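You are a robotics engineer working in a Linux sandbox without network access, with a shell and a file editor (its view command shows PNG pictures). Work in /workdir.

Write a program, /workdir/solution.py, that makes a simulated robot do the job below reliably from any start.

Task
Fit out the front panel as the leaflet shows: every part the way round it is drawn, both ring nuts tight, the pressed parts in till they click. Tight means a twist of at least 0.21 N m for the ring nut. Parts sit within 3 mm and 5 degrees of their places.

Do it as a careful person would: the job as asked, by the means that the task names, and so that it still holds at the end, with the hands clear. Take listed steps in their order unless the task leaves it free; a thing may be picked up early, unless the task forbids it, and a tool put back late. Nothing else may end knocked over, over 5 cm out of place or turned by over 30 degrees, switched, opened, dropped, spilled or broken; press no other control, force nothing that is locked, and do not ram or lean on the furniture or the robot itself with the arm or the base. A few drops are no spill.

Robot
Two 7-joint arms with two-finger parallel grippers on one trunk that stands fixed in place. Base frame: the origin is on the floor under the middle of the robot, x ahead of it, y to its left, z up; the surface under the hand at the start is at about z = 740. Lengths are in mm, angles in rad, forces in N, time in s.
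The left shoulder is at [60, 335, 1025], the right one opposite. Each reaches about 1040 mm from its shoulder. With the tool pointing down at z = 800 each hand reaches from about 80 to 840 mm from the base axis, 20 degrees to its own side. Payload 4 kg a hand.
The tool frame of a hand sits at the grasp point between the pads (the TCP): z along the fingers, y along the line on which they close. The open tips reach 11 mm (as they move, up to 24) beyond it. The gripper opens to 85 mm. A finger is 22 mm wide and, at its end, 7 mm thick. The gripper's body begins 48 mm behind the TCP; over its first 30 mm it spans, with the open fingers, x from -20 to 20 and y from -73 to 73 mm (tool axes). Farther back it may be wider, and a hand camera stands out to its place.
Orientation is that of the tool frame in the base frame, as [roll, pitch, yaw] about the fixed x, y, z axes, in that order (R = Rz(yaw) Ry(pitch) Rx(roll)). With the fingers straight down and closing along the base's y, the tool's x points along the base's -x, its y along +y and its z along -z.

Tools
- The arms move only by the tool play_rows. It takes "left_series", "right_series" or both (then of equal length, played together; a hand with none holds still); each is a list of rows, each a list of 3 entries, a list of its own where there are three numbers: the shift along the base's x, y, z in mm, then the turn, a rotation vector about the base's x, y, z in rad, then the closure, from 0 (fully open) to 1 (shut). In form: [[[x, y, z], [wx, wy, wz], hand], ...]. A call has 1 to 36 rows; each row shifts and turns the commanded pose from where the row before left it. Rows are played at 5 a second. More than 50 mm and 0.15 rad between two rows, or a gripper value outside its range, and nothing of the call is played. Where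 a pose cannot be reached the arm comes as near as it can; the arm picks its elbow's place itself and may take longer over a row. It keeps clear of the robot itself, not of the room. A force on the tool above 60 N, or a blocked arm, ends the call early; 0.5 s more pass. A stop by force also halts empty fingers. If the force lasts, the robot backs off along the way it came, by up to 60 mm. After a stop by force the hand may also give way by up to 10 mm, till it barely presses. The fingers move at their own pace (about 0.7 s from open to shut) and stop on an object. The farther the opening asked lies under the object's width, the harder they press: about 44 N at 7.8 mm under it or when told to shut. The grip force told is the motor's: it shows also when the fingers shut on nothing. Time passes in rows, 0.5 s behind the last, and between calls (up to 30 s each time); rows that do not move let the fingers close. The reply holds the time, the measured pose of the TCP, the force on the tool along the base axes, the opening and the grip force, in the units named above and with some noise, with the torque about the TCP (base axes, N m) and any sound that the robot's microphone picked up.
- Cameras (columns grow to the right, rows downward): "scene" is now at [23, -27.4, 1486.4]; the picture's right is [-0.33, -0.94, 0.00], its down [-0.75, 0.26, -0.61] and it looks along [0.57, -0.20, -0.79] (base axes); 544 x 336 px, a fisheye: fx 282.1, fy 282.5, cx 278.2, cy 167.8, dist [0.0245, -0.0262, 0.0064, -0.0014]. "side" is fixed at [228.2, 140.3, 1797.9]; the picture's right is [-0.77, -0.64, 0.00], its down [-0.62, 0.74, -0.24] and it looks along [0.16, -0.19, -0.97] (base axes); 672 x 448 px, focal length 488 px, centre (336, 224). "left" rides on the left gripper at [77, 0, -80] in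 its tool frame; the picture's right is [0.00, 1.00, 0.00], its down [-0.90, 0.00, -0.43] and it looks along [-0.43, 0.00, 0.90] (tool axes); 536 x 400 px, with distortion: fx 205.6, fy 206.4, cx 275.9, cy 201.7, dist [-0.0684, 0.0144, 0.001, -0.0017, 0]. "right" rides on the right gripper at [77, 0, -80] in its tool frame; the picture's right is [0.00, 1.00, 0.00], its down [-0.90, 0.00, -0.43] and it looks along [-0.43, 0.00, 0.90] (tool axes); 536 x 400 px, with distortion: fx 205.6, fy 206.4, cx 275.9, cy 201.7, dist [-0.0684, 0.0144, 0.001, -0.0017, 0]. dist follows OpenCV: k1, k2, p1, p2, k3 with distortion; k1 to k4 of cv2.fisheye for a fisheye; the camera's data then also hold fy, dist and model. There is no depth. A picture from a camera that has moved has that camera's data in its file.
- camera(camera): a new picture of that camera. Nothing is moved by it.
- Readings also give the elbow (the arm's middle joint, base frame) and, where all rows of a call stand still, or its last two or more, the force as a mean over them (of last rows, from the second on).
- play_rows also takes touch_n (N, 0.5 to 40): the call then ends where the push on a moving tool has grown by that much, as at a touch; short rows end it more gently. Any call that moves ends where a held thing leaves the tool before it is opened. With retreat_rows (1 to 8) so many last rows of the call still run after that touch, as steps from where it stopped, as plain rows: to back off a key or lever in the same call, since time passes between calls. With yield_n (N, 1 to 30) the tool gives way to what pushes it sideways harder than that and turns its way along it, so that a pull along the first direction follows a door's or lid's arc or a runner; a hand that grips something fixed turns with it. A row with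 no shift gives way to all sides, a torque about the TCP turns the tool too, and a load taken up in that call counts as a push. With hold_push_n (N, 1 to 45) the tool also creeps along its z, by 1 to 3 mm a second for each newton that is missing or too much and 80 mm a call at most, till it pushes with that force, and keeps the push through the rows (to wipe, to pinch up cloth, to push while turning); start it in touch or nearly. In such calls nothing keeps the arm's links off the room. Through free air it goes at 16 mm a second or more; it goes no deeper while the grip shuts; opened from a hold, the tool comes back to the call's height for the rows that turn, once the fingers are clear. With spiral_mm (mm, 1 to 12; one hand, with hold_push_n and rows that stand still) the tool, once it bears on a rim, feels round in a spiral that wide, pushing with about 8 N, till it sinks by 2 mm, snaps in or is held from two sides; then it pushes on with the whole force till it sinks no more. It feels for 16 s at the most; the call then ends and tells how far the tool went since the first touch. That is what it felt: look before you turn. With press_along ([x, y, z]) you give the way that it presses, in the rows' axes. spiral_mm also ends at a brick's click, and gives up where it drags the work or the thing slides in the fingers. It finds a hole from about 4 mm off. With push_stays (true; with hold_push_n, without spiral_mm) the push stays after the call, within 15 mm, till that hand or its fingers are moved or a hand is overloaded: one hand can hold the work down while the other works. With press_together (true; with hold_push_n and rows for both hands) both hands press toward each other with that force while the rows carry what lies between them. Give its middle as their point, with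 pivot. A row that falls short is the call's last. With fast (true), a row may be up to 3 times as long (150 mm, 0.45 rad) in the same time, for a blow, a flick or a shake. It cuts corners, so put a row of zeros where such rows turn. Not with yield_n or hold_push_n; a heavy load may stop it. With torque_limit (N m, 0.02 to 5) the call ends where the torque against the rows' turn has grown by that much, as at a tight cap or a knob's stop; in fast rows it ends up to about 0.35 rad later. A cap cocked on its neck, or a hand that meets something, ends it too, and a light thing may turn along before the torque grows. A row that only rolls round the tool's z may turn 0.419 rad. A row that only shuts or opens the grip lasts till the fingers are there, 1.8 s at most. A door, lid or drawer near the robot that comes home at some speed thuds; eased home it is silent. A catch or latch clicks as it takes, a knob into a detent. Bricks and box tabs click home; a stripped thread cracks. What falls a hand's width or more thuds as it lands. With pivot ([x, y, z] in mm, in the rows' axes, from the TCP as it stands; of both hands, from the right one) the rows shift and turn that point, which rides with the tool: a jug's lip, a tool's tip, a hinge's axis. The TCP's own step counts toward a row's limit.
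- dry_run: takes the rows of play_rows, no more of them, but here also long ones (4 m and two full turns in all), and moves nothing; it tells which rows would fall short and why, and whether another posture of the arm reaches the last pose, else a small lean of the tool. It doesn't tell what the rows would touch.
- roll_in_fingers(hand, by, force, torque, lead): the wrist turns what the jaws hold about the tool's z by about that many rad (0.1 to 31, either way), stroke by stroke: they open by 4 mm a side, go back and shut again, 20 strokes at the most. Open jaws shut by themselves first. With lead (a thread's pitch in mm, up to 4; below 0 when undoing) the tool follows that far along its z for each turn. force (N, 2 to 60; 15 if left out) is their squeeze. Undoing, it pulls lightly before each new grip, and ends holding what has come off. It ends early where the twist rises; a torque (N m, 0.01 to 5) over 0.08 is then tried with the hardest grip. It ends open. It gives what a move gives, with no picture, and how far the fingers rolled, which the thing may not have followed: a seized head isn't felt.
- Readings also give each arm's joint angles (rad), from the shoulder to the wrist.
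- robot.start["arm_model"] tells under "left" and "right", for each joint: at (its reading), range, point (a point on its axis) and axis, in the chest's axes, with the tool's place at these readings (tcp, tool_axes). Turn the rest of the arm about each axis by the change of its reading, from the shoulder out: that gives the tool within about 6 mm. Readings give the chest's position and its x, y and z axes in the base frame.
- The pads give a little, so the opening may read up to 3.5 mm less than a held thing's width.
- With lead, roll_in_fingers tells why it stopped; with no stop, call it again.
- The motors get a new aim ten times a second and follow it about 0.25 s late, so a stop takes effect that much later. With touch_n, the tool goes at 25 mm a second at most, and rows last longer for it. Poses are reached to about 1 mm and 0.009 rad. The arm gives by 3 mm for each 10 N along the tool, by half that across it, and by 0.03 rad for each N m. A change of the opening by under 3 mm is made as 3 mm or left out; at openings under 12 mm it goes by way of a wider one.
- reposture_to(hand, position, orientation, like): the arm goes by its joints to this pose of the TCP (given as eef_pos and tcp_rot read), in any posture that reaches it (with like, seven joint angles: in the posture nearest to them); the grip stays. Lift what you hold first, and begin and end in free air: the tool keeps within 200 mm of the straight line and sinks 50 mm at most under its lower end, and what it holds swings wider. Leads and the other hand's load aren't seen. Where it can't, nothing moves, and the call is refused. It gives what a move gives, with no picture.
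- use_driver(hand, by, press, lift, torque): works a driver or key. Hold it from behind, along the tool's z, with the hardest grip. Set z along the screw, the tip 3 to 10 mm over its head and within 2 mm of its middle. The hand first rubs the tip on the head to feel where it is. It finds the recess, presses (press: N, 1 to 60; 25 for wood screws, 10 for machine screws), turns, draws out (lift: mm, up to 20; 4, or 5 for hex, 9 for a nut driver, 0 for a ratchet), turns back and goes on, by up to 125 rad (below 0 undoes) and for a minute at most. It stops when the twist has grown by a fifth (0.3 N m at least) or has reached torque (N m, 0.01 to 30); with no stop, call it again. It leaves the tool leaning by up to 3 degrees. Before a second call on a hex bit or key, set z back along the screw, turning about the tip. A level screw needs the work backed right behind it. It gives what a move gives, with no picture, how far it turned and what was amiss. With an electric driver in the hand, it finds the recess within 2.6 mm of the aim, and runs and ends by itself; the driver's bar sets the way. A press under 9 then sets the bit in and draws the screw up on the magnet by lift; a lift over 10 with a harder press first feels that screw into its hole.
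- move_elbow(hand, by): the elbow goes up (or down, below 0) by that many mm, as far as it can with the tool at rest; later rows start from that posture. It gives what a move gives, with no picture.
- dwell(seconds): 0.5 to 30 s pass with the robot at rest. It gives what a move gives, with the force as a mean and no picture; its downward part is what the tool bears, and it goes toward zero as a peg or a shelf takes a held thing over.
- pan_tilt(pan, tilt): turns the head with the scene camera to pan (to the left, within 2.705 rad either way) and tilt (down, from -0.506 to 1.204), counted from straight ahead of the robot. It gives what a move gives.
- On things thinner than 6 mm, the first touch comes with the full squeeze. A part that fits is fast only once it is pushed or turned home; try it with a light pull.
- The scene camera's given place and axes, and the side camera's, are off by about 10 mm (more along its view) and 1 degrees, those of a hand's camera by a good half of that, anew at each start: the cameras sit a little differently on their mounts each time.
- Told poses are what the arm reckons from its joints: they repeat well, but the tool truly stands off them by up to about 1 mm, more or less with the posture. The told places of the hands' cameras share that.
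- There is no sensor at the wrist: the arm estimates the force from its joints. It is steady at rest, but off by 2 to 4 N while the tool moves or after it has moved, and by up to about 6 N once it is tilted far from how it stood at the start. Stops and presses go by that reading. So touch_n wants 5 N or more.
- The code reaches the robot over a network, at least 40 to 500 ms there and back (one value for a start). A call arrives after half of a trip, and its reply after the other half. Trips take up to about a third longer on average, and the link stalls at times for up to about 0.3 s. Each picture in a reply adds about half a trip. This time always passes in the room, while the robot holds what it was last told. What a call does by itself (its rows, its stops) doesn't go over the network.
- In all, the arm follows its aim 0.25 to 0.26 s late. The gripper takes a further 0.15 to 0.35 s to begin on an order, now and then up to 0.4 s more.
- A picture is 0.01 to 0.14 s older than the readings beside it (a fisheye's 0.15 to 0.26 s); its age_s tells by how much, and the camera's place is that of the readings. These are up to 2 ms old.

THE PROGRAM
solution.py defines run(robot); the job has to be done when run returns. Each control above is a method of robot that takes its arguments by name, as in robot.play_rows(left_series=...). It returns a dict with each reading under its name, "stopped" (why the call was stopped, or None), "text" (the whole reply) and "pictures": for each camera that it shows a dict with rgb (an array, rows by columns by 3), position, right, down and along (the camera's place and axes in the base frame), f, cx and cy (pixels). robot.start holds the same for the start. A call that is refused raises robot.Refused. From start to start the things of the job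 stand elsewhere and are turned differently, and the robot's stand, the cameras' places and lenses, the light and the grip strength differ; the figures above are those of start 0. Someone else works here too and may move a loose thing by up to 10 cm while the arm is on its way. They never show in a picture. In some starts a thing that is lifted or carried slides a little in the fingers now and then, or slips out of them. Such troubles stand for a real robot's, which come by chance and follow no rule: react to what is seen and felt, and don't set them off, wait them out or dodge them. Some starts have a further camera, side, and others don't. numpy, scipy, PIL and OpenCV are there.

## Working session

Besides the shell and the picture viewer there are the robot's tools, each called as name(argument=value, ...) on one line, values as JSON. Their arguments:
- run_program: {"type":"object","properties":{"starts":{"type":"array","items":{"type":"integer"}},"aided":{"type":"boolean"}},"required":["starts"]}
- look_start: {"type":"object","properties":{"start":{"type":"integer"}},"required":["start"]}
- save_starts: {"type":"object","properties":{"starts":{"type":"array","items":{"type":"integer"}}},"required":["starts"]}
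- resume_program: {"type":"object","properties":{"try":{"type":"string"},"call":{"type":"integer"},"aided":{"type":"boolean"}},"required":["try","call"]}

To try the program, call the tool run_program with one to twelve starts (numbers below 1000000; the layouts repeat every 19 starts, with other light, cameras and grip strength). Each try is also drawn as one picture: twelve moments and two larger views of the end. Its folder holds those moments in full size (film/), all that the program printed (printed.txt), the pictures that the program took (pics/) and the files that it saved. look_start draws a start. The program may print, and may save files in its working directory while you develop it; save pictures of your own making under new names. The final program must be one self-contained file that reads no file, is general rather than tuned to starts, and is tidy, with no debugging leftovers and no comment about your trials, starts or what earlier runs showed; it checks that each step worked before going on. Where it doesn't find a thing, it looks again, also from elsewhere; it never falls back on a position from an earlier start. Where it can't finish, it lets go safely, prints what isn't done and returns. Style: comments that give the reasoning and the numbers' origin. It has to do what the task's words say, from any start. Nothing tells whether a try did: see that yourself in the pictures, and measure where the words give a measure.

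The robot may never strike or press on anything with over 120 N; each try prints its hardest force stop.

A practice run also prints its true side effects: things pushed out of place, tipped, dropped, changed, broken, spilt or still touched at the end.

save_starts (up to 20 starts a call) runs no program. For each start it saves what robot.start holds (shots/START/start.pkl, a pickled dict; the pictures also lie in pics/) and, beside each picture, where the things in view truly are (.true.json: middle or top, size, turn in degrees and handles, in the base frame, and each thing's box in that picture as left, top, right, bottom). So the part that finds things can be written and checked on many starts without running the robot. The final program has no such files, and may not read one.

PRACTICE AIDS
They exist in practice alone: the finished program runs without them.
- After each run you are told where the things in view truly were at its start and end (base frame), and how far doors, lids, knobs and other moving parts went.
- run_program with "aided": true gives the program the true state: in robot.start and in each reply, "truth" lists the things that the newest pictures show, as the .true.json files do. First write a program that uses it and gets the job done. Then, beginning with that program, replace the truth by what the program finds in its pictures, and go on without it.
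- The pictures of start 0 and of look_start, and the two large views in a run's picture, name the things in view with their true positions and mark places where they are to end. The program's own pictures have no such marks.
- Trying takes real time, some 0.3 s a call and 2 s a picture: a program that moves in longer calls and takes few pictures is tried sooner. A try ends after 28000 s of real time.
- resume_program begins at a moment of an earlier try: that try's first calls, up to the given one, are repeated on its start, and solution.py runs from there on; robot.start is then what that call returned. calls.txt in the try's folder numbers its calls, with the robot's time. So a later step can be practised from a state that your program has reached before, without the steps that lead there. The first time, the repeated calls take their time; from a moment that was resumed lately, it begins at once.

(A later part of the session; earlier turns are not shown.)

```bash
cd /workdir && cat src/h_job.py
```

```text
# --------------------------------------------------------------------------
# The job.
# --------------------------------------------------------------------------
class Job:
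    def __init__(self, robot):
        self.robot = robot
        self.arms = [Arm(robot, "left"), Arm(robot, "right")]
        self.loose, self.fitted = [], []
        self.busy = None  # the arm that is over the bench
        self.held = None  # the move under way
        self.surveys = self.clicks_before = 0

    def parts(self, without=None):
        return [(part.kind.shape, part.frame) for part in self.fitted + self.loose if part is not without]

    def things(self, without=None):
        return FIXED + self.parts(without)

    def relief(self, without=None):
        return Relief(self.parts(without), BARE)

    # ---- Getting about ----

    def travel(self, arm, goal, work=None, load=np.zeros((0, 3))):
        """Takes the hand over everything to `goal`, in a posture that suits the
        pose `work` below it. `load` holds a carried part's points in tool axes."""
        if self.busy not in (None, arm):
            self.park(self.busy)
        self.busy = arm
        points = np.vstack([*hand_points(round(arm.opening)), load])
        try:
            arm.cross(goal, goal if work is None else work, points, self.relief())
        except NoWay:
            arm.cross(arm.home, arm.home, points, self.relief())
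            arm.cross(goal, goal if work is None else work, points, self.relief())

    def park(self, arm):
        self.busy = arm
        self.travel(arm, arm.home)
        self.busy = None

    # ---- Finding the bench ----

    def find_bench(self):
        """Places the bench to about 3 cm by the head's camera."""
        # The search starts within reach ahead, on the 15 mm board on the table at z = 740.
        guess = pose((480, 0, 755))
        for pan, tilt in ((0, 1.0), (0.4, 0.9), (-0.4, 0.9), (0, 0.7)):
            self.robot.pan_tilt(pan=pan, tilt=tilt)
            picture = self.robot.camera(camera="scene")["pictures"]["scene"]
            view = View(picture, inverse(guess) @ camera_pose(picture))
            agreement, middle, yaw = match_bench(view, 200, np.arange(-5, 6) * 4 * DEG)
            if agreement > 0.55:
                for arm in self.arms:
                    arm.bench = guess @ pose(middle * (1, 1, 0), turn(Z * yaw))
                return
        raise Trouble("the bench is not in sight")

    def calibrate(self, arm):
        """Finds the bench as this arm reckons it, and how its camera sits. Views
        from all round tell the two apart; a touch on the plate gives the height."""
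        arm.grip(OPEN)
        views, tools = [], []
        for yaw, side, height in ((90, 0, 160), (150, 100, 120), (210, -100, 160),
                                  (270, 0, 110), (330, -100, 160), (30, 100, 120)):
            axes = pointing_down(yaw * DEG * arm.sign)
            tool = pose((0, side * arm.sign, height) - 35 * axes[:, 0], axes)
            if arm.strain(tool, 0) < np.inf:
                self.travel(arm, tool)
                views.append(arm.look())
                tools.append(arm.told)
        first = arm.bench

        def place(values):
            arm.bench = first @ pose(values[:3], turn(Z * values[3]))
            arm.mount = pose(values[4:7], turn(values[7:]))
            for view, told in zip(views, tools):
                view.frame = inverse(arm.bench) @ camera_pose(view.picture) @ arm.mount
                view.hand = [(view.hand[0][0], inverse(arm.bench) @ told)]

        def errors(values):
            place(values)
            off = [view.pixels(Z * PLATE) - pixel for view, pixel in zip(views, middles)]
            return np.r_[np.ravel(off) / 2, values / spread]

        # The task gives the cameras' errors: 6 mm and 0.6 degrees.
        spread = np.array([30, 30, 4, 0.04, 6, 6, 6, 0.011, 0.011, 0.011])
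        middles = [view.pixels(match_bench(view, 60)[1]) for view in views]
        values = least_squares(errors, 0 * spread, x_scale=spread, loss="soft_l1").x
        values, count = fit_to_plate(views, FIXED, place, values, spread, (10, 6, 3, 2))
        if len(views) < 3 or count < 60 * len(views):
            raise Trouble("the plate is not clearly seen")
        # Between the two sockets the plate is bare.
        arm.grip(0)
        spot = np.array([-72, 0, PLATE + tip_reach(0)])
        touch = min((pose(spot, pointing_down(yaw)) for yaw in (0, np.pi)), key=arm.strain)
        self.travel(arm, raised(touch, 45), touch)
        arm.line(raised(touch, 16))
        if not arm.feel(raised(touch, -18)):
            raise Trouble("the plate is not where it is seen")
        first, spread[2] = raised(first, values[2] + arm.tool[2, 3] - spot[2]), 0.01
        arm.slide(Z * 50)
        arm.grip(OPEN)
        values[2] = 0
        fit_to_plate(views, FIXED, place, values, spread, (10, 6, 3, 2, 2))
        arm.calibrated = arm.bench

    # ---- Looking for parts ----

    def look(self, arm, over_plate=False):
        """A picture. Over the plate it also sets right the millimetre by which
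        the arm's reckoning is off in its present posture."""
        arm.bench = arm.calibrated
        view, things = arm.look(), self.things()
        view.balance(things)
        if over_plate:
            if self.held:
                things = things + [(self.held.part.kind.shape, arm.tool @ inverse(self.held.grasp))]
            frame, (hand, tool) = view.frame, view.hand[0]

            def place(values):
                error = nudged(pose(), values, frame[:3, 3])
                view.frame, view.hand = error @ frame, [(hand, error @ tool)]
                arm.bench = arm.calibrated @ inverse(error)

            spread = np.repeat([0.5, 0.002], 3)
            self.count = fit_to_plate([view], things, place, 0 * spread, spread, (5, 3, 2))[1]
            if self.count < 25:
                place(0 * spread)
        return view

    def viewpoint(self, arm, spot, height, offsets):
        """The cost of, and the poses for, views that have a spot at these places in
        the tool's x and y. Close under the shoulder the hand has to lean."""
        outward = unit((spot - apply(inverse(arm.bench), arm.shoulder)) * (1, 1, 0))
        points, relief, choices = np.vstack(hand_points(OPEN)), self.relief(), []
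        for yaw, lean in itertools.product(np.arange(12) * 30 * DEG, (0, 15 * DEG, -15 * DEG)):
            axes = turn(np.cross(Z, outward) * lean) @ pointing_down(yaw)
            tools = [pose(spot - axes @ (*offset, height), axes) for offset in offsets]
            rise = [max(12 - relief.room(tool, points, 16), 0) for tool in tools]
            tools = [raised(tool, up) for tool, up in zip(tools, rise)]
            cost = (max(arm.strain(tool, 0) for tool in tools) + max(rise) / 50 + 3 * abs(lean)
                    + 0.1 * length(turn_of(tools[0] @ inverse(arm.tool))) + 0.3 * (arm is not self.busy))
            choices.append((cost, tools))
        return min(choices, key=lambda choice: choice[0])

    def views_of(self, spot, height, offsets, arms, over_plate=False):
        (cost, tools), arm = min(((self.viewpoint(arm, spot, height, offsets), arm) for arm in arms),
                                 key=lambda choice: choice[0][0])
        views = []
        for tool in tools if cost < np.inf else []:
            self.travel(arm, tool)
            if arm.opening < OPEN - 3:
                arm.grip(OPEN)
            views.append(self.look(arm, over_plate))
        return views

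    def review(self, views, centre, half, doubted=None):
        """Brings the list of loose parts up to date in a region."""
        for part in [part for part in self.loose if (abs(part.middle - centre)[:2] < half).all()]:
            things = self.things(part)
            seen = best_views(views, part.middle * (1, 1, 0), things)
            if seen and part is not doubted:
                study = Study(part, seen, things, fine=False)
                part.frame = study.fit(part.frame, RESTING, rounds=3)
                part.belief = study.belief(part.frame)
            if part is doubted or part.belief < 0.18:
                self.loose.remove(part)
        missing = Counter(kind for kind, _ in STEPS) - Counter(part.kind for part in self.loose + self.fitted)
        found = find_parts(views, centre, half, self.things(), missing)
        self.loose += sorted(found, key=lambda part: -part.belief)

    def survey(self):
        """Looks over the whole table, each time from other places."""
        aside = 35 * turn(Z * 2.4 * self.surveys) @ X * (self.surveys > 0)
        self.surveys += 1
        views = []
        for arm in sorted(self.arms, key=lambda arm: arm is not self.busy):
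            for x, y in ((60, 90), (-40, 90), (-150, 60), (-120, 230), (-120, 380), (60, 380), (60, 230)):
                views += self.views_of(np.array([x, y * arm.sign, 0]) + aside, 150, [(50, 0)], [arm])
        self.review(views, -10 * X, (176, 480))

    def find(self, kind, seat):
        """A part of this kind, just seen from near: the one handled last, if any."""
        for _ in range(4):
            if not any(part.kind is kind for part in self.loose):
                self.survey()
            part = next((part for part in self.loose if part.kind is kind), None)
            if part is None:
                continue
            spot = np.r_[part.middle[:2], max(floor_at(part.middle), 0)]
            # Three views 70 mm apart give a part's height to about half a millimetre.
            views = self.views_of(spot, 60, [(65, 35), (65, -35), (5, 0)], self.arms, spot[2] == PLATE)
            if views and length((part.frame[:3, 3] - seat)[:2]) < 5:
                refine(part, views, self.things(part))
                if part.belief > 0.18:
                    return part
            self.review(views, spot, 60, doubted=part)
            for part in self.loose:
                if part.kind is kind and length((part.middle - spot)[:2]) < 30:
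                    refine(part, views, self.things(part))
                    self.loose.insert(0, self.loose.pop(self.loose.index(part)))
                    return part
        raise Trouble("it is nowhere to be seen")

    # ---- Moving a part ----

    def pick(self, move):
        arm, part = move.arm, move.part
        tool = part.frame @ move.grasp
        back = unit(Z - tool[:3, 1] * tool[2, 1])
        self.travel(arm, pose(back * 40) @ tool, tool)
        arm.grip(move.opening)
        # A last look, with this hand's own camera, in case the part has been moved.
        view = self.look(arm, floor_at(part.middle) == PLATE)
        study = Study(part, [view], self.things(part), fine=True)
        frame = study.fit(part.frame, RESTING * (0.3, 0.3, 0.5, 1, 1, 0.1))
        if study.belief(frame) < 0.15 or length((frame - part.frame) @ (*part.kind.shape.middle, 1)) > 3:
            raise Trouble("the part is no longer where it was")
        part.frame, tool = frame, frame @ move.grasp
        for height, step in ((14, 3), (6, 2), (0, 1.5)):
            if arm.feel(pose(back * height) @ tool, step):
                arm.slide(back * 0.8)
                break
        if (arm.tool - tool)[2, 3] > 2.8:
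            raise Trouble("the fingers met something")
        arm.grip(0)
        # The pads give by up to 3.5 mm; a roughly held part twists to any width.
        if not (-5 < arm.opening - move.hold.width < 2.5 if move.hold.exact else arm.opening > 4):
            raise Trouble("the fingers did not close on the part as planned")
        self.loose.remove(part)
        self.held, self.clicks_before = move, sum(arm.clicks for arm in self.arms)
        arm.slide(back * 30, step=4)

    def carry(self, move, frame, height):
        """Takes the held part to `height` over a pose."""
        self.travel(move.arm, raised(frame, height) @ move.grasp, frame @ move.grasp,
                    apply(inverse(move.grasp), move.part.kind.shape.points))

    def check_hold(self, move):
        """Sees how the part sits in the fingers."""
        arm, view = move.arm, self.look(move.arm, move.purpose == "fit")
        if arm.opening < 4:
            raise Lost("the fingers are empty")
        if move.hold.exact:
            part = Part(move.part.kind, arm.tool @ inverse(move.grasp))
            study = Study(part, [view], self.things(), fine=True)
            frame = study.fit(part.frame, HELD, arm.tool[:3, :3])
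            move.grasp = inverse(frame) @ arm.tool

    def let_go(self, frame):
        """Opens the fingers just clear of the part, now expected at `frame`, and lifts them away."""
        move, self.held = self.held, None
        move.part.frame = frame
        self.loose.insert(0, move.part)
        move.arm.grip(max(move.hold.width, move.arm.opening) + 2 * RELEASE_GAP)
        move.arm.slide(Z * 35, step=5)

    def set_down(self, move):
        arm = move.arm
        self.carry(move, move.goal, move.drop + 15)
        self.check_hold(move)
        arm.feel(raised(move.goal, move.drop - 3 * (move.drop < 1)) @ move.grasp)
        if (arm.tool @ inverse(move.grasp) - move.goal)[2, 3] > move.drop + 4:
            raise Trouble("something is in the way of the part")
        self.let_go(move.goal)

    def insert(self, move):
        arm, kind = move.arm, move.part.kind

        def height():
            return (arm.tool @ inverse(move.grasp) - move.goal)[2, 3]

        for _ in range(2):
            self.carry(move, move.goal, kind.entry + 11)
            self.check_hold(move)
            # Friction shifts the arm as it starts downward, so the aim is set right
            # in stages. Inside the hole it only sinks, and lets the hole guide it.
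            if not any(arm.feel(raised(move.goal, kind.entry + above) @ move.grasp) for above in (7, 4, 1.5)):
                arm.feel(raised(arm.tool, move.drop - height() - (move.drop < 1)))
            if height() > max(move.drop, kind.proud) + 2:
                arm.pause(3, hold_push_n=10, spiral_mm=4, press_along=(-arm.bench[:3, 2]).tolist())
            if height() < kind.entry - 3.5:
                self.let_go(raised(move.goal, kind.proud))
                return
            arm.slide(Z * 12, step=4)
        raise Trouble("the part does not go in")

    def recover(self, trouble):
        """Leaves the hand empty and clear: a part still held goes back where it was,
        or failing that is set down where it is."""
        arm, move = self.busy, self.held
        if move and not isinstance(trouble, Lost):
            frame = move.part.frame
            with contextlib.suppress(Trouble):
                if length((arm.tool - frame @ move.grasp)[:2, 3]) > 3:
                    arm.slide(Z * 20, step=4)
                    self.carry(move, frame, 30)
            frame = arm.tool @ inverse(move.grasp)
            lowest = apply(frame, move.part.kind.shape.points)[:, 2].min()
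            with contextlib.suppress(Trouble):
                arm.feel(raised(arm.tool, floor_at(frame[:3, 3]) - lowest - 2), step=2)
        with contextlib.suppress(Trouble):
            if move:
                self.let_go(Part(move.part.kind, arm.tool @ inverse(move.grasp)).settled())
            elif arm and arm.tool[2, 3] < 100:
                if arm.closure == 1 and arm.opening > 4:
                    arm.grip(arm.opening + 9)
                arm.slide(Z * 40, step=8)

    # ---- Making a part fast ----

    def reach_over(self, part, seat, opening, tips, yaws):
        """Brings the fingers, pointing down, to 8 mm over the height `tips` at a
        seat. Gives the arm and the pose that has the fingertips at that height."""
        relief, points = self.relief(part), np.vstack(hand_points(opening))
        choices = [(arm, pose((*seat[:2], tips + tip_reach(opening)), pointing_down(yaw * DEG)))
                   for arm in self.arms for yaw in yaws]
        arm, tool = min(choices, key=lambda choice: (
            choice[0].strain(choice[1]) + 0.5 * (choice[0] is not self.busy)
            + 0.1 * length(turn_of(choice[1] @ inverse(choice[0].tool)))
            + 2 * max(2 - relief.room(choice[1], points, 3), 0)))
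        self.travel(arm, raised(tool, 45), tool)
        self.look(arm, over_plate=True)
        arm.grip(opening)
        for height, step in ((14, 4), (8, 2)):
            if arm.feel(raised(tool, height + part.frame[2, 3] - seat[2]), step):
                raise Trouble("the fingers met something")
        return arm, tool

    def press(self, part, seat):
        """Presses with the fingertips, a little harder each time, until it clicks."""
        kind = part.kind
        opening, top = kind.press
        # The fingers stand on the long sides of a box's rim.
        yaws = range(0, 360, 30) if kind.round else (0, 180) if kind.half[0] > kind.half[1] else (90, 270)
        arm, tool = self.reach_over(part, seat, opening, seat[2] + top, yaws)
        # The arm gives 3 mm for 10 N and stops 2 mm late, so the aim lies well under the top.
        if not arm.feel(raised(tool, -8)):
            raise Trouble("the fingers found nothing to press")
        for force in range(10, 50, 5):
            arm.pause(5, hold_push_n=force)
            if self.clicked():
                break
        else:
            # The push's estimate may be 4 N too high.
            arm.slide(-Z * 2.5, step=0.5)
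        # Under load the fingertips bend inward and may pinch the part, so they
        # ease off and open before they lift.
        if opening:
            arm.pause(5, hold_push_n=1)
            arm.slide(Z * 1.5)
            arm.grip(opening + 8)
        arm.slide(Z * 55, step=8)
        if not self.clicked():
            raise Trouble("it did not click")

    def clicked(self):
        return sum(arm.clicks for arm in self.arms) > self.clicks_before

    def tighten(self, part, seat):
        """Screws a nut down its last 4 mm of 1.5 mm thread, to 0.35 N m: the task
        asks for 0.21, and the wrist's torque is only an estimate."""
        width = 2 * NUT.half[0]
        # The tips extend as the fingers shut, and stay 2.5 mm clear of the ring.
        tips = seat[2] + 2.5 + tip_reach(width) - tip_reach(width + 10)
        arm, tool = self.reach_over(part, seat, width + 10, tips, range(0, 360, 30))
        if arm.feel(raised(tool, max(part.frame[2, 3] - seat[2], 0))):
            raise Trouble("the fingers met something")
        tight = False
        for _ in range(4):
            reply = arm.read(self.robot.roll_in_fingers(hand=arm.side, by=31, force=15, torque=0.35, lead=1.5))
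            tight = "torque asked for" in reply["text"]
            if tight:
                break
        arm.grip(width + 10)
        arm.slide(Z * 45, step=8)
        return tight

    # ---- The steps ----

    def choose_move(self, part, seat, failed):
        """The part's next move; with no room for the fingers, that of a neighbour out of the way."""
        arms = sorted(self.arms, key=lambda arm: arm is not self.busy)
        move = Planner(arms, self.relief(part), seat, failed).plan(part)
        for other in sorted(self.loose, key=lambda other: length(other.middle - part.middle))[1:]:
            if move is None and length(other.middle - part.middle) < 120:
                move = Planner(arms, self.relief(other), seat, failed, part).cheapest(other, "shift", False)
        if move is None:
            raise Trouble("no grip reaches it")
        return move

    def do_step(self, kind, seat):
        """Looks, does what the part's state calls for, and looks again."""
        failed, tight, last = [], False, "it took too many moves"
        self.clicks_before = sum(arm.clicks for arm in self.arms)
        for _ in range(14):
            try:
                part = self.find(kind, seat)
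                if not in_place(part, seat):
                    move = self.choose_move(part, seat, failed)
                    failed.append((move.arm, move.part.frame @ move.grasp))
                    self.pick(move)
                    (self.insert if move.purpose == "fit" else self.set_down)(move)
                    failed.pop()
                # A nut that is cocked on its thread would get tight while it still stands high.
                elif kind is NUT and not (tight and part.frame[2, 3] < seat[2] + 1.5):
                    tight = self.tighten(part, seat)
                else:
                    if kind.press:
                        self.press(part, seat)
                    self.loose.remove(part)
                    self.fitted.append(Part(kind, pose(seat)))
                    return
            except Trouble as trouble:
                last = trouble
                print(f"{kind.name}: {trouble}; looking again")
                self.recover(trouble)
        raise Trouble(f"{kind.name}: {last}")


def in_place(part, seat):
    """Whether it is in its hole or on its pin, upright and turned as drawn, well
    inside the task's 3 mm and 5 degrees; pressing takes it the rest of the way."""
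    kind, off = part.kind, part.frame[:3, 3] - seat
    highest = max(kind.entry - 3.5, 0) if kind.press else kind.proud + 2.5
    return (length(off[:2]) < 2.2 and off[2] < highest and part.tilt < 10 * DEG
            and (not kind.keyed or abs(heading(part.frame[:, 0])) < 3 * DEG))


def run(robot):
    job = Job(robot)
    try:
        job.find_bench()
        for arm in job.arms:
            job.park(arm)
        for arm in job.arms:
            job.calibrate(arm)
        for kind, seat in STEPS:
            job.do_step(kind, np.array(seat, float))
    except Trouble as trouble:
        print(f"Stopped: {trouble}")
    try:
        if job.busy:
            job.park(job.busy)
    except Trouble as trouble:
        print(f"The hand is clear of the work, but not parked: {trouble}")
    left = [kind.name for kind, _ in STEPS[len(job.fitted):]]
    print("Not done: " + ", ".join(left) if left else "The panel is fitted out.")
```

```bash
cd /workdir && cat src/a_geometry.py src/b_shapes.py src/c_models.py
```

```text
import contextlib
import copy
import functools
import itertools
from collections import Counter

import cv2
import numpy as np
from scipy.ndimage import gaussian_filter1d, map_coordinates
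from scipy.optimize import least_squares
from scipy.spatial.transform import Rotation

# --------------------------------------------------------------------------
# Frames. Poses are 4 x 4 matrices in mm. Planning is done in the bench frame:
# origin on the board under the plate's middle, x toward the leaflet, z up.
# --------------------------------------------------------------------------
X, Y, Z = np.eye(3)
DEG = np.pi / 180


def turn(vector):
    return cv2.Rodrigues(np.array(vector, float))[0]


def turn_of(matrix):
    return Rotation.from_matrix(matrix[:3, :3]).as_rotvec()


def pose(place=(0, 0, 0), axes=np.eye(3)):
    result = np.eye(4)
    result[:3, :3], result[:3, 3] = axes, place
    return result


def spun(vector):
    return pose(axes=turn(vector))


def inverse(frame):
    return pose(-frame[:3, 3] @ frame[:3, :3], frame[:3, :3].T)


def apply(frame, points):
    return np.asarray(points, float) @ frame[:3, :3].T + frame[:3, 3]


def nudged(frame, step, about):
    """The frame shifted by step[:3] and turned by step[3:] about a point."""
    return pose(about + step[:3]) @ spun(step[3:]) @ pose(-about) @ frame


def raised(frame, height):
    return pose(Z * height) @ frame


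def length(vector):
    return float(np.linalg.norm(vector))


def unit(vector):
    return vector / np.linalg.norm(vector, axis=-1, keepdims=True)


def angle_between(a, b):
    return float(np.arccos(np.clip(unit(a) @ unit(b), -1, 1)))


def wrapped(angle):
    return (angle + np.pi) % (2 * np.pi) - np.pi


def heading(vector):
    return float(np.arctan2(vector[1], vector[0]))


def corners(low, high):
    return np.array(list(itertools.product(*zip(low, high))), float)


def blurred(image, sigma):
    return cv2.GaussianBlur(image, (0, 0), sigma, borderType=cv2.BORDER_REPLICATE)


# --------------------------------------------------------------------------
# Shapes, drawn by casting rays. A part is found by making its drawing agree
# with the camera's picture, which works alike for every way it may lie.
# --------------------------------------------------------------------------
# RGB of upward faces in hand-camera pictures, scaled to a board of this colour.
COLOURS = dict(
    unknown=(110, 110, 110), board=(170, 163, 140), table=(70, 112, 92),
    plate=(180, 175, 170), jig=(75, 88, 120), steel=(150, 148, 148),
    shade=(105, 100, 87), ink=(25, 24, 22), black=(60, 59, 57), grey=(78, 80, 81),
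    white=(250, 245, 238), red=(202, 55, 49), blue=(75, 131, 209), brass=(195, 155, 70),
    green=(58, 175, 86), yellow=(265, 200, 48), magenta=(194, 104, 166),
    slats=(105, 52, 87), display=(95, 50, 51))
PAINT = {name: index for index, name in enumerate(COLOURS)}
TOPS = np.array(list(COLOURS.values()), np.float32)
SIDES = 0.42 * TOPS + 20  # the room is lit from above
FAR = 1e6


class Block:
    """A box, turned by `turned` about its middle, with a chamfered foot."""

    def __init__(self, paint, low, high, turned=(0, 0, 0), chamfer=None):
        low, high = np.minimum(low, high), np.maximum(low, high)
        half = (high - low) / 2
        normals, offsets = [*np.eye(3), *-np.eye(3)], [*half, *half]
        points = corners(-half, half)
        if chamfer:
            inward, upward = chamfer
            for side in (X, -X, Y, -Y):
                normals.append(unit(side * upward - Z * inward))
                offsets.append(normals[-1] @ (side * (half - inward) - Z * half))
            points = np.vstack([corners(-half + Z * upward, half),
                                corners(-half + (X + Y) * inward, half - (X + Y) * inward)])
        frame = pose((low + high) / 2, turn(turned))
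        self.paint = PAINT[paint]
        self.normals = np.array(normals) @ frame[:3, :3].T
        self.offsets = offsets + self.normals @ frame[:3, 3]
        self.points = apply(frame, points)

    def holds(self, points):
        return (self.normals @ points.T <= self.offsets[:, None]).all(0)

    def cast(self, eye, rays):
        """Per ray: the distance to the surface, its normal there and its paint."""
        slope = self.normals.astype(np.float32) @ rays.T + np.float32(1e-9)
        reach = (self.offsets - self.normals @ eye).astype(np.float32)[:, None] / slope
        entries = np.where(slope < 0, reach, 0)
        depth = entries.max(0)
        hit = np.flatnonzero((depth > 0) & (depth < np.where(slope > 0, reach, FAR).min(0)))
        return hit, depth[hit], self.normals[entries[:, hit].argmax(0)], self.paint


class Lathe:
    """A body of revolution. Its profile of (radius, z) runs outward along the
    bottom and then up; a name among the points sets the paint from there on."""

    def __init__(self, *profile):
        self.segments, last = [], None
        for entry in profile:
            if isinstance(entry, str):
                paint = PAINT[entry]
                continue
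            if last is not None:
                self.segments.append((*last, *entry, paint))
            last = entry
        self.table = np.array(self.segments, float)
        around = np.arange(24) * 15 * DEG
        self.points = np.array([(r * np.cos(a), r * np.sin(a), z)
                                for r, z in self.table[:, 2:4] for a in around])

    def cast(self, eye, rays):
        ex, ey, ez = map(float, eye)
        dx, dy, dz = np.ascontiguousarray(rays.T)
        a, b, c = dx * dx + dy * dy, ex * dx + ey * dy, ex * ex + ey * ey
        depth, which = np.full(len(rays), FAR, np.float32), np.zeros(len(rays), int)
        with np.errstate(all="ignore"):
            for index, (r0, z0, r1, z1, _) in enumerate(self.segments):
                if z0 == z1:
                    t = (z0 - ez) / dz
                    square = (a * t + 2 * b) * t + c
                    on = (square - r0 * r0) * (square - r1 * r1) <= 0
                else:
                    k = (r1 - r0) / (z1 - z0)
                    r = r0 + k * (ez - z0)
                    qa, qb = a - k * k * dz * dz, b - k * r * dz
                    root = np.sqrt(qb * qb - qa * (c - r * r))
                    t = (-qb - root if z1 > z0 else root - qb) / qa
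                    on = abs(ez - (z0 + z1) / 2 + t * dz) <= abs(z1 - z0) / 2
                on &= (t > 0) & (t < depth)
                depth[on], which[on] = t[on], index
        hit = np.flatnonzero(depth < FAR)
        r0, z0, r1, z1, paint = self.table[which[hit]].T
        outward = unit(eye[:2] + rays[hit, :2] * depth[hit, None] + 1e-9)
        return hit, depth[hit], unit(np.c_[outward * (z1 - z0)[:, None], r0 - r1]), paint


class Shape:
    """Solids, and marks: blocks that only paint the surface lying inside them."""

    def __init__(self, *solids, marks=()):
        self.solids, self.marks = solids, marks
        self.points = np.vstack([solid.points for solid in solids])
        self.low, self.high = self.points.min(0), self.points.max(0)
        self.middle = (self.low + self.high) / 2
        self.radius = np.linalg.norm(self.points - self.middle, axis=1).max()


class Drawing:
    """What each ray meets first: its depth, its paint and how far it faces up."""

    def __init__(self, eye, rays, things=()):
        self.eye, self.size = eye, rays.shape[:-1]
        self.rays = rays.reshape(-1, 3).astype(np.float32)
        self.depth = np.full(len(self.rays), FAR, np.float32)
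        self.paint = np.zeros(len(self.rays), int)
        self.up = np.ones(len(self.rays), np.float32)
        for shape, frame in things:
            self.add(shape, frame)

    def add(self, shape, frame):
        towards = apply(frame, shape.middle) - self.eye
        near = np.arange(len(self.rays))
        if length(towards) > shape.radius:
            limit = np.sqrt(towards @ towards - shape.radius ** 2)
            near = np.flatnonzero(self.rays @ towards >= limit)
        if not len(near):
            return
        eye = apply(inverse(frame), self.eye)
        rays = self.rays[near] @ frame[:3, :3].astype(np.float32)
        depth, paint, up = self.depth[near], self.paint[near], self.up[near]
        for solid in shape.solids:
            hit, reach, normals, paints = solid.cast(eye, rays)
            first = reach < depth[hit]
            hit = hit[first]
            depth[hit], up[hit] = reach[first], np.maximum(normals[first] @ frame[2, :3], 0)
            paint[hit] = np.broadcast_to(paints, first.shape)[first]
        own = np.flatnonzero(depth < self.depth[near])
        points = eye + rays[own] * depth[own, None]
        for mark in shape.marks:
            paint[own[mark.holds(points)]] = mark.paint
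        self.depth[near], self.paint[near], self.up[near] = depth, paint, up

    def including(self, shape, frame):
        other = copy.copy(self)
        other.depth, other.paint, other.up = self.depth.copy(), self.paint.copy(), self.up.copy()
        other.add(shape, frame)
        return other

    def painted(self, name):
        return (self.paint == PAINT[name]).reshape(self.size)

    def known(self):
        return ~self.painted("unknown")

    def colours(self, tops=TOPS, sides=SIDES):
        side = sides.take(self.paint, 0)
        return (side + (tops.take(self.paint, 0) - side) * self.up[:, None]).reshape(*self.size, 3)


# --------------------------------------------------------------------------
# The bench and the parts. Sizes are measured from hand-camera pictures. A
# part's frame lies in its foot, and has the bench's axes once it is fitted.
# --------------------------------------------------------------------------
TABLE, PLATE, SOCKET_TOP = -15.0, 28.0, 48.0  # heights over the board
WALL = -620.0  # y of the wall that the table stands against
LEAFLET_FOOT, LEAFLET_HALF, LEAFLET_LEAN = 166, 212, 55 * DEG
# Cut-outs of the plate as (x, y, half length, half width).
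LOUVRE_WINDOW, METER_WINDOW, SWITCH_WINDOW = (
    (-10, 0, 23.4, 53.4), (80, 22, 13.4, 22.9), (40, 0, 9.9, 6.8))


def box(paint, half_x, half_y, low, high, at=(0, 0), **options):
    return Block(paint, (at[0] - half_x, at[1] - half_y, low),
                 (at[0] + half_x, at[1] + half_y, high), **options)


def walls(paint, half_x, half_y, wall, low, high):
    return ([Block(paint, (s * half_x, -half_y - wall, low),
                   (s * (half_x + wall), half_y + wall, high)) for s in (1, -1)]
            + [Block(paint, (-half_x, s * half_y, low),
                     (half_x, s * (half_y + wall), high)) for s in (1, -1)])


def fixed_things():
    table = Shape(Block("table", (-190, WALL, -45), (450, 600, TABLE)),
                  Block("board", (-185, -320, TABLE), (370, 320, 0)),
                  marks=[box("shade", 104, 64, -1, 1)])
    leaflet = Shape(Block("unknown", (0, -LEAFLET_HALF, -6), (325, LEAFLET_HALF, 0)))
    things = [(leaflet, pose(X * LEAFLET_FOOT, turn(-Y * LEAFLET_LEAN))), (table, pose())]
    # The plate in strips along x, each either whole or beside a cut-out.
    strips, start = [], -110
    for x, y, half_x, half_y in (LOUVRE_WINDOW, SWITCH_WINDOW, METER_WINDOW, (106, 0, 4, 12)):
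        strips += [Block("plate", (start, -70, PLATE - 1.5), (x - half_x, 70, PLATE))]
        strips += [Block("plate", (x - half_x, y + s * half_y, PLATE - 1.5),
                         (x + half_x, s * 70, PLATE)) for s in (1, -1)]
        start = x + half_x
    holes = [box("shade", 3.8, 3.8, PLATE - 1, PLATE + 1, (80, y)) for y in (-26, -52)]
    things.append((Shape(*strips, marks=holes), pose()))
    socket = Shape(Lathe("brass", (0, 0), (8, 0), (8, 19), (7.3, 20), (4.8, 20),
                         (4.8, 8), "shade", (0, 8)))
    shaft = Shape(Lathe("steel", (0, 0), (4.5, 0), (4.5, 7), (3, 7), (3, 20), (0, 20)))
    for s in (1, -1):
        things += [(socket, pose((-72, s * 40, PLATE))), (shaft, pose((40, s * 42, PLATE))),
                   (Shape(box("jig", 4, 6, 0, 30)), pose((s * 114.5, 0, 0))),
                   (Shape(box("jig", 6, 4, 0, 30)), pose((0, s * 74.5, 0)))]
        for t in (1, -1):
            things.append((Shape(Block("jig", (s * 94, t * 70.5, 0), (s * 119, t * 79, 30)),
                                 Block("jig", (s * 110.5, t * 54, 0), (s * 119, t * 79, 30)),
                                 Block("jig", (s * 94, t * 54, 0), (s * 111, t * 71, 25))),
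                           pose()))
    # The holders left of the plate: place, half the pocket, height.
    for x, y, half_x, half_y, high in ((-10, 165, 13.4, 22.9, 19), (-10, 250, 9.9, 6.8, 16),
                                       (-85, 140, 4.1, 4.1, 17), (-85, 190, 4.1, 4.1, 17),
                                       (-85, 240, 4.8, 4.8, 12), (-85, 290, 4.8, 4.8, 12)):
        holder = Shape(box("shade", half_x, half_y, 0, 0.1), *walls("jig", half_x, half_y, 5, 0, high),
                       marks=[box("shade", half_x + 0.1, half_y + 0.1, 0, high - 4)])
        things.append((holder, pose((x, y, 0))))
    return things


class Kind:
    """A sort of part.

    head: the heights between which it is widest, and so is gripped.
    entry: how high over its final place it meets its hole or pin.
    proud: how high it rests there until it is pressed or screwed home.
    keyed: whether its turn about its own axis matters.
    press: the opening and height at which fingertips press it home, if so.
    rests: the directions in the part that can point up when it lies loose.
    """

    def __init__(self, name, shape, head, entry, proud=1, keyed=False, press=None, rests=(Z, -Z, X)):
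        self.name, self.shape, self.head = name, shape, head
        self.entry, self.proud, self.keyed, self.press = entry, proud, keyed, press
        self.rests = [unit(np.array(up, float)) for up in rests]
        self.round = isinstance(shape.solids[0], Lathe)
        self.half = -shape.low[:2]

    def lying(self, axes, spot):
        """Its pose with these axes, touching a surface, its middle over a spot on that."""
        height = ((self.shape.middle - self.shape.points) @ axes[2]).max()
        return pose(spot + Z * height - axes @ self.shape.middle, axes)

    def resting(self, up, yaw, spot):
        ahead = unit(np.cross(up, X if abs(up[0]) < 0.7 else Y))
        return self.lying(turn(Z * yaw) @ np.array([ahead, np.cross(up, ahead), up]), spot)


def ring(paint, inner, outer, high, marks=()):
    return Shape(Lathe(paint, (inner, 0), (outer, 0), (outer, high), (inner, high), (inner, 0),
                       "shade", (0, 0)), marks=marks)


def scale_ring(paint):
    # Eleven ticks 27 degrees apart; the middle and end ones are longer.
    ticks = []
    for index in range(-5, 6):
        half, angle = (1.9 if index % 5 == 0 else 1.2), index * 27 * DEG
        ticks.append(box("ink", half, 0.45, 7.9, 8.1, turned=Z * angle,
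                         at=(15.6 - half) * np.array([np.cos(angle), np.sin(angle)])))
    return Kind(f"{paint} scale ring", ring(paint, 4.8, 16, 8, ticks), (0, 8), 20,
                keyed=True, press=(15, 8))


def lamp(paint):
    shape = Shape(Lathe("black", (0, 0), (2.6, 0), (3.7, 2.7), (3.7, 15), (6.5, 15), (6.5, 19),
                        paint, (6.4, 24.8), (5.1, 27.2), (3.5, 28), (0, 28)))
    return Kind(f"{paint} lamp", shape, (15, 26), 15, press=(0, 28))


BLACK_RING, RED_RING = (
    Kind(f"{paint} insulating ring", ring(paint, 8.5, 15, 9), (0, 9), 20, 0, rests=(Z, X))
    for paint in ("black", "red"))
NUT = Kind("ring nut", ring("brass", 8.5, 14, 10), (0, 10), 11, 4, rests=(Z, X))
CAP = Kind("dust cap", Shape(Lathe("grey", (0, 0), (3.3, 0), (4.5, 2.5), (4.5, 10), (8, 10),
                                   (8, 21), (0, 21))), (10, 21), 10, press=(0, 21))
LOUVRE = Kind("vent louvre",
              Shape(*walls("magenta", 21, 51, 7, 6.5, 20), box("slats", 23, 53, 0, 17),
                    marks=[box("white", 2.3, 14, 19.9, 20.1, (24.7, 0))]),
              (8, 20), 6.5, keyed=True, press=(42, 20), rests=(Z, -Z, X, -X))
SWITCH = Kind("rocker switch",
              Shape(box("black", 9.5, 6.4, 0, 14, chamfer=(1.2, 2.5)),
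                    box("black", 10.5, 7.3, 14, 23),
                    box("red", 8.2, 5, 20, 25.1, turned=-Y * 0.2),
                    marks=[box("white", 2.5, 0.8, 25, 28, (3.8, 0))]),
              (14, 23), 14, keyed=True, press=(11, 23),
              rests=(Z, (-0.17, 0, -1), (0, 1, 0.08), (0, -1, 0.08), (1, 0, 0.08), (-1, 0, 0.08)))
METER = Kind("current meter",
             Shape(box("black", 13, 22.5, 0, 17, chamfer=(1.2, 2.5)),
                   box("black", 14.4, 24, 17, 27),
                   marks=[box("white", 1.8, 20.2, 26.9, 27.1, (-11.4, 0)),
                          box("display", 9, 20.2, 26.9, 27.1, (1.8, 0)),
                          box("unknown", 3.8, 14.5, 26.9, 27.1, (1.7, 0))]),
             (17, 27), 17, keyed=True, press=(0, 27),
             rests=(Z, -Z, (1, 0, 0.1), (-1, 0, 0.1), (0, 1, 0.1), (0, -1, 0.1)))
GREEN_LAMP, YELLOW_LAMP = lamp("green"), lamp("yellow")
WHITE_SCALE, BLUE_SCALE = scale_ring("white"), scale_ring("blue")
KNOB = Kind("pointer knob",
            Shape(Lathe("ink", (0, 0), (3.2, 0), "black", (10.2, 0), (10.2, 17), (8.1, 17),
                        (8.1, 17.8), "yellow", (0, 17.8)),
                  box("white", 0.8, 0.9, 1, 16.5, (9.9, 0)),
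                  marks=[box("ink", 3.6, 0.6, 17.7, 17.9, (4.9, 0))]),
            (0, 17), 12, keyed=True, press=(0, 17))

# The leaflet's steps in their order, with the place of each part's foot.
STEPS = [(BLACK_RING, (-72, 40, 28)), (RED_RING, (-72, -40, 28)),
         (NUT, (-72, 40, 37)), (NUT, (-72, -40, 37)),
         (CAP, (-72, 40, 38)), (CAP, (-72, -40, 38)),
         (LOUVRE, (-10, 0, 21.5)), (SWITCH, (40, 0, 14)), (METER, (80, 22, 11)),
         (GREEN_LAMP, (80, -26, 13)), (YELLOW_LAMP, (80, -52, 13)),
         (WHITE_SCALE, (40, 42, 28)), (BLUE_SCALE, (40, -42, 28)),
         (KNOB, (40, 42, 36)), (KNOB, (40, -42, 36))]
KINDS = list(dict.fromkeys(kind for kind, _ in STEPS))


def floor_at(points):
    """Height of the table, the board or the plate at these places."""
    x, y = np.moveaxis(abs(np.asarray(points)[..., :2]), -1, 0)
    return np.where((x < 110) & (y < 70), PLATE, np.where(y < 320, 0.0, TABLE))


def tip_reach(opening):
    """How far the fingertips stand beyond the TCP: they swing on 55 mm links."""
    return np.sqrt(55 ** 2 - ((opening - 13) / 2) ** 2) - 30.6


def gripper_shape(opening):
    """The hand in its tool frame: pads, their backs, knuckles, links, body, camera."""
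    tip, gap = tip_reach(opening), opening / 2
    finger = (((-11, gap, tip - 38), (11, gap + 7.5, tip)),
              ((-8, gap + 7.5, tip - 40), (8, gap + 13.5, tip - 5.5)),
              ((-16, gap, tip - 60), (16, gap + 32, tip - 36)),
              ((-20, min(gap, 22), -80), (20, gap * 0.3 + 61, tip - 55)))
    blocks = [np.multiply(block, (1, side, 1)) for block in finger for side in (1, -1)]
    blocks += [((-39, -45, -330), (39, 45, -63)), ((-56, -25, -118), (-39, 25, -74)),
               ((39, -22, -112), (97, 22, -81)), ((39, -48, -175), (78, 48, -140))]
    return Shape(*(Block("unknown", *block) for block in blocks))
```

```bash
cd /workdir && cat src/d_views.py src/e1_relief.py
```

```text
# --------------------------------------------------------------------------
# Pictures, and placing the cameras by the plate.
# --------------------------------------------------------------------------
FIXED = fixed_things()
GROUND = [PAINT[name] for name in ("board", "table", "plate")]


def camera_pose(picture):
    axes = np.array([picture["right"], picture["down"], picture["along"]]).T
    return pose(picture["position"], Rotation.from_matrix(axes).as_matrix())


def tones(rgb):
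    """Log brightness, red over green and yellow over blue. Black is grainy and
    white may be burnt out, so both ends are cut off."""
    r, g, b = np.moveaxis(np.log(np.clip(rgb, 35, 240) + 20), -1, 0)
    return np.stack([(r + g + b) / 3, r - g, (r + g) / 2 - b], -1)


def mismatch(seen, drawn, hollow=False):
    """0 where tones agree, 1 where they don't. Shadows darken more than light
    brightens, and a hollow may be as dark as it likes."""
    light, red, yellow = np.moveaxis(seen - drawn, -1, 0)
    light = np.maximum(light - 0.12, 0) / 0.2 + np.maximum(-light - 0.25, 0) / 0.35 * (1 - hollow)
    # Sheen pales strong colours.
    leeway = 0.17 + 0.27 * np.hypot(drawn[..., 1], drawn[..., 2])
    return 1 - np.exp(-light ** 2 - (red ** 2 + yellow ** 2) / leeway ** 2)


class View:
    """A picture, its camera's pose in the bench frame, and the hand that shows in it."""

    def __init__(self, picture, frame, hand=()):
        self.picture, self.frame, self.hand = picture, frame, list(hand)
        self.rgb = picture["rgb"].astype(np.float32)
        self.focal = np.array([picture["f"], picture.get("fy", picture["f"])])
        self.centre = np.array([picture["cx"], picture["cy"]])
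        self.dist = np.array(picture.get("dist", np.zeros(5)), float)

    @property
    def eye(self):
        return self.frame[:3, 3]

    def pixels(self, points):
        local = apply(inverse(self.frame), points)
        x, y = np.moveaxis(local[..., :2] / np.maximum(local[..., 2:], 1e-3), -1, 0)
        square = x * x + y * y + 1e-12
        if self.picture.get("model") == "fisheye":
            angle = np.arctan(np.sqrt(square))
            gain = angle * np.polyval([*self.dist[::-1], 1], angle ** 2) / np.sqrt(square)
            flat = x * gain, y * gain
        else:
            k1, k2, p1, p2, k3 = self.dist
            gain = np.polyval([k3, k2, k1, 1], square)
            flat = (x * gain + 2 * p1 * x * y + p2 * (square + 2 * x * x),
                    y * gain + 2 * p2 * x * y + p1 * (square + 2 * y * y))
        return np.clip(np.stack(flat, -1) * self.focal + self.centre, -99, 9999)

    def within(self, pixels, border=2):
        return ((pixels >= border) & (pixels < np.array(self.rgb.shape[1::-1]) - border)).all(-1)

    def draw(self, points, things):
        return Drawing(self.eye, unit(points - self.eye), things + self.hand)

    def balance(self, things):
        """Takes out exposure, cast and broad shade, so that the bench has its drawn colours."""
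        height, width = self.rgb.shape[:2]
        small = cv2.resize(self.rgb, (width // 4, height // 4), interpolation=cv2.INTER_AREA)
        grid = np.mgrid[:height // 4, :width // 4][::-1].reshape(2, -1).T * 4 + 1.5
        matrix = np.vstack([np.c_[np.diag(self.focal), self.centre], Z])
        flat = cv2.undistortPoints(grid[:, None], matrix, self.dist)[:, 0]
        rays = unit(np.c_[flat, np.ones(len(flat))]) @ self.frame[:3, :3].T
        drawing = Drawing(self.eye, rays.reshape(small.shape), things + self.hand)
        ground = (np.isin(drawing.paint, GROUND) & (drawing.up > 0.9)).reshape(small.shape[:2])
        if ground.sum() < 50:
            return
        ratio = np.log(small + 1) - np.log(drawing.colours() + 1)
        gain = overall = np.median(ratio[ground], axis=0)
        for _ in range(2):
            weight = ground * (1 - mismatch(tones(small / np.exp(gain)), tones(drawing.colours())))
            weight = np.repeat(weight[..., None], 3, 2)
            gain = (blurred(ratio * weight, 6) + 0.01 * overall) / (blurred(weight, 6) + 0.01)
        self.rgb = self.rgb / cv2.resize(np.exp(gain).astype(np.float32), (width, height))


def grid(centre, half, step, axes=(X, Y)):
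    """Points `step` apart, out to `half` either way along two axes."""
    rows, columns = np.broadcast_to(np.ceil(np.divide(half, step)).astype(int), 2)
    cells = np.moveaxis(np.mgrid[-rows:rows + 1, -columns:columns + 1], 0, -1)
    return centre + cells * step @ np.array(axes)


class Patch:
    """What a view shows at a grid of points, and what is known to be there."""

    def __init__(self, view, points, things):
        pixels = view.pixels(points).astype(np.float32)
        self.seen = cv2.remap(view.rgb, pixels, None, cv2.INTER_CUBIC)
        self.inside = view.within(pixels)
        self.behind = view.draw(points, things)

    def strangeness(self):
        return mismatch(tones(self.seen), tones(self.behind.colours()), self.behind.painted("shade"))


def match_bench(view, reach, yaws=(0,)):
    """Slides the drawn bench over a view. Gives the agreement, and where the
    plate's middle seems to be and how it is turned."""
    half, step = np.array([130, 90]) + reach * np.array([0.5, 1.5]), reach / 40

    def features(rgb, known):
        values = tones(rgb) * np.float32([0.25, 1, 1])
        return blurred((values - np.median(values[known], axis=0)) * known[..., None], 1.5)

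    points, found = grid(Z * PLATE, half + reach, step), []
    wide = Patch(view, points, [])
    seen = features(wide.seen, wide.inside & (wide.behind.depth.reshape(wide.inside.shape) == FAR))
    for yaw in yaws:
        drawing = Drawing(view.eye, unit(grid(Z * PLATE, half, step) - view.eye),
                          [(shape, spun(Z * yaw) @ frame) for shape, frame in FIXED])
        drawn = features(drawing.colours(), drawing.known())
        scores = cv2.matchTemplate(seen, drawn, cv2.TM_CCOEFF_NORMED)
        best = np.add(np.unravel_index(scores.argmax(), scores.shape), np.array(drawing.size) // 2)
        found.append((scores.max(), points[tuple(best)], yaw))
    return max(found, key=lambda entry: entry[0])


def plate_edges():
    """Points 3 mm apart on the plate's edges, and the way off the plate at each."""
    points, normals = [], []
    for sign, (x, y, *half) in ((1, (0, 0, 110, 70)), (-1, LOUVRE_WINDOW),
                                (-1, METER_WINDOW), (-1, SWITCH_WINDOW)):
        for (a, across), (b, along) in itertools.permutations(zip(half, (X, Y))):
            for side, offset in itertools.product((1, -1), np.arange(3 - b, b - 2, 3)):
                points.append((x, y, PLATE) + across * side * a + along * offset)
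                normals.append(across * side * sign)
    return np.array(points), np.array(normals)


def find_edges(view, things, reach):
    """The plate's edge points that a view shows: each with the pixel at which
    the edge is seen, at most `reach` pixels off, and its normal there."""
    points, normals = plate_edges()
    clear = view.within(view.pixels(points), reach + 4)
    for offset in (-4, -1, 2.5, 5):
        painted = view.draw(points + normals * offset, things).painted
        clear &= painted("plate") if offset < 0 else painted("board") | painted("shade")
    points, normals = points[clear], normals[clear]
    pixels = view.pixels(points)
    along = unit(view.pixels(points + np.cross(normals, Z)) - pixels)
    across = along[:, ::-1] * (1, -1)
    across *= np.sign((across * (view.pixels(points + normals) - pixels)).sum(1))[:, None]
    # The plate is bluer than the board, lit or shaded.
    grey = view.rgb @ np.float32([-0.3, 0, 1])
    steps = np.arange(-reach - 2, reach + 2.1, 0.25)
    lines = pixels[:, None] + across[:, None] * steps[:, None]
    profile = sum(map_coordinates(grey, (lines + along[:, None] * side).T[::-1], order=1).T
                  for side in (-1.5, -0.5, 0.5, 1.5))
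    fall = -gaussian_filter1d(profile, 3, axis=1, order=1)
    rows, peak = np.arange(len(points)), fall[:, 8:-8].argmax(1) + 8
    before, at, after = (fall[rows, peak + shift] for shift in (-1, 0, 1))
    offset = steps[peak] + 0.125 * (before - after) / (before - 2 * at + after - 1e-9)
    good = (at > 0.015 * profile[rows, peak - 8]) & (abs(offset) < reach)
    return points[good], (pixels + across * offset[:, None])[good], across[good]


def fit_to_plate(views, things, place, start, spread, reaches):
    """Finds the values, near zero by `spread`, for which place(values) puts the
    cameras so that the plate's edges are where the views show them. Also gives
    the number of edge points that then agree to a pixel."""
    values = start
    for reach in reaches:
        place(values)
        edges = [find_edges(view, things, reach) for view in views]

        def errors(trial):
            place(trial)
            off = np.concatenate([((view.pixels(points) - pixels) * across).sum(1)
                                  for view, (points, pixels, across) in zip(views, edges)])
            return np.r_[off / (1 + (off * 4 / reach) ** 2) ** 0.25, trial / spread]

        result = least_squares(errors, values, x_scale=spread, max_nfev=15)
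        values = result.x
    place(values)
    return values, int((abs(result.fun[:-len(values)]) < 0.7).sum())


# --------------------------------------------------------------------------
# Room for the hand: a map of how high things stand, in cells of 1 mm.
# --------------------------------------------------------------------------
MAP_LOW, MAP_SIZE = np.array([-450, -800]), np.array([1100, 1600])


class Relief:
    def __init__(self, things, under=None):
        self.grown = {}
        if under:
            self.heights = under.heights.copy()
        else:
            x, y = np.ogrid[:MAP_SIZE[0], :MAP_SIZE[1]]
            x, y = x + MAP_LOW[0], y + MAP_LOW[1]
            leaflet = np.clip((x - LEAFLET_FOOT) * np.tan(LEAFLET_LEAN), 0, 270)
            self.heights = np.where((x > LEAFLET_FOOT) & (abs(y) <= LEAFLET_HALF), leaflet, TABLE)
            # Beyond the table's far and side edges stand walls and other furniture.
            self.heights = np.where((x > 440) | (y < WALL), 1500, self.heights)
            self.heights = np.where(y > 600, 300, self.heights).astype(np.float32)
        for shape, frame in things:
            for solid in shape.solids:
                points = apply(frame, solid.points)
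                outline = cv2.convexHull(np.rint(points[:, 1::-1] - MAP_LOW[::-1]).astype(np.int32))
                column, row, width, height = cv2.boundingRect(outline)
                top = np.full((height, width), TABLE, np.float32)
                cv2.fillConvexPoly(top, outline - (column, row), points[:, 2].max())
                cells = self.heights[row:row + height, column:column + width]
                np.maximum(cells, top, out=cells)

    def under(self, points, within=0):
        """The greatest height within so many mm of each point."""
        if within not in self.grown:
            size = (2 * within + 1,) * 2
            form = cv2.MORPH_ELLIPSE if within < 4 else cv2.MORPH_RECT
            self.grown[within] = cv2.dilate(self.heights, cv2.getStructuringElement(form, size))
        cells = (np.asarray(points)[..., :2] - (MAP_LOW - 0.5)).astype(int)
        return self.grown[within].take(cells[..., 0] * MAP_SIZE[1] + cells[..., 1], mode="clip")

    def room(self, frame, points, within, shifts=0 * Z):
        """How far points of a frame could sink before they met something; one
        value for each of the shifts."""
        points = apply(frame, points) + shifts[..., None, :]
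        return (points[..., 2] - self.under(points, within)).min(-1)


BARE = Relief(FIXED[1:])


def face_points(blocks, spacing):
    """Points on those faces of the hand's blocks that can face down."""
    points = []
    for block in blocks:
        low, high = block.points.min(0), block.points.max(0)
        lines = [np.linspace(a, b, int(np.ceil((b - a) / spacing)) + 1) for a, b in zip(low, high)]
        grid = np.stack(np.meshgrid(*lines), -1).reshape(-1, 3)
        points.append(grid[(grid[:, 0] == low[0]) | (grid[:, 0] == high[0]) | (grid[:, 2] == high[2])])
    return np.vstack(points)


@functools.lru_cache(maxsize=None)
def hand_points(*openings):
    """Points of the fingers at these openings, and coarser ones of the rest of the hand."""
    solids = [gripper_shape(opening).solids for opening in openings]
    return (np.vstack([face_points(blocks[:4], 3.7) for blocks in solids]),
            face_points(solids[-1][4:], 11))
```

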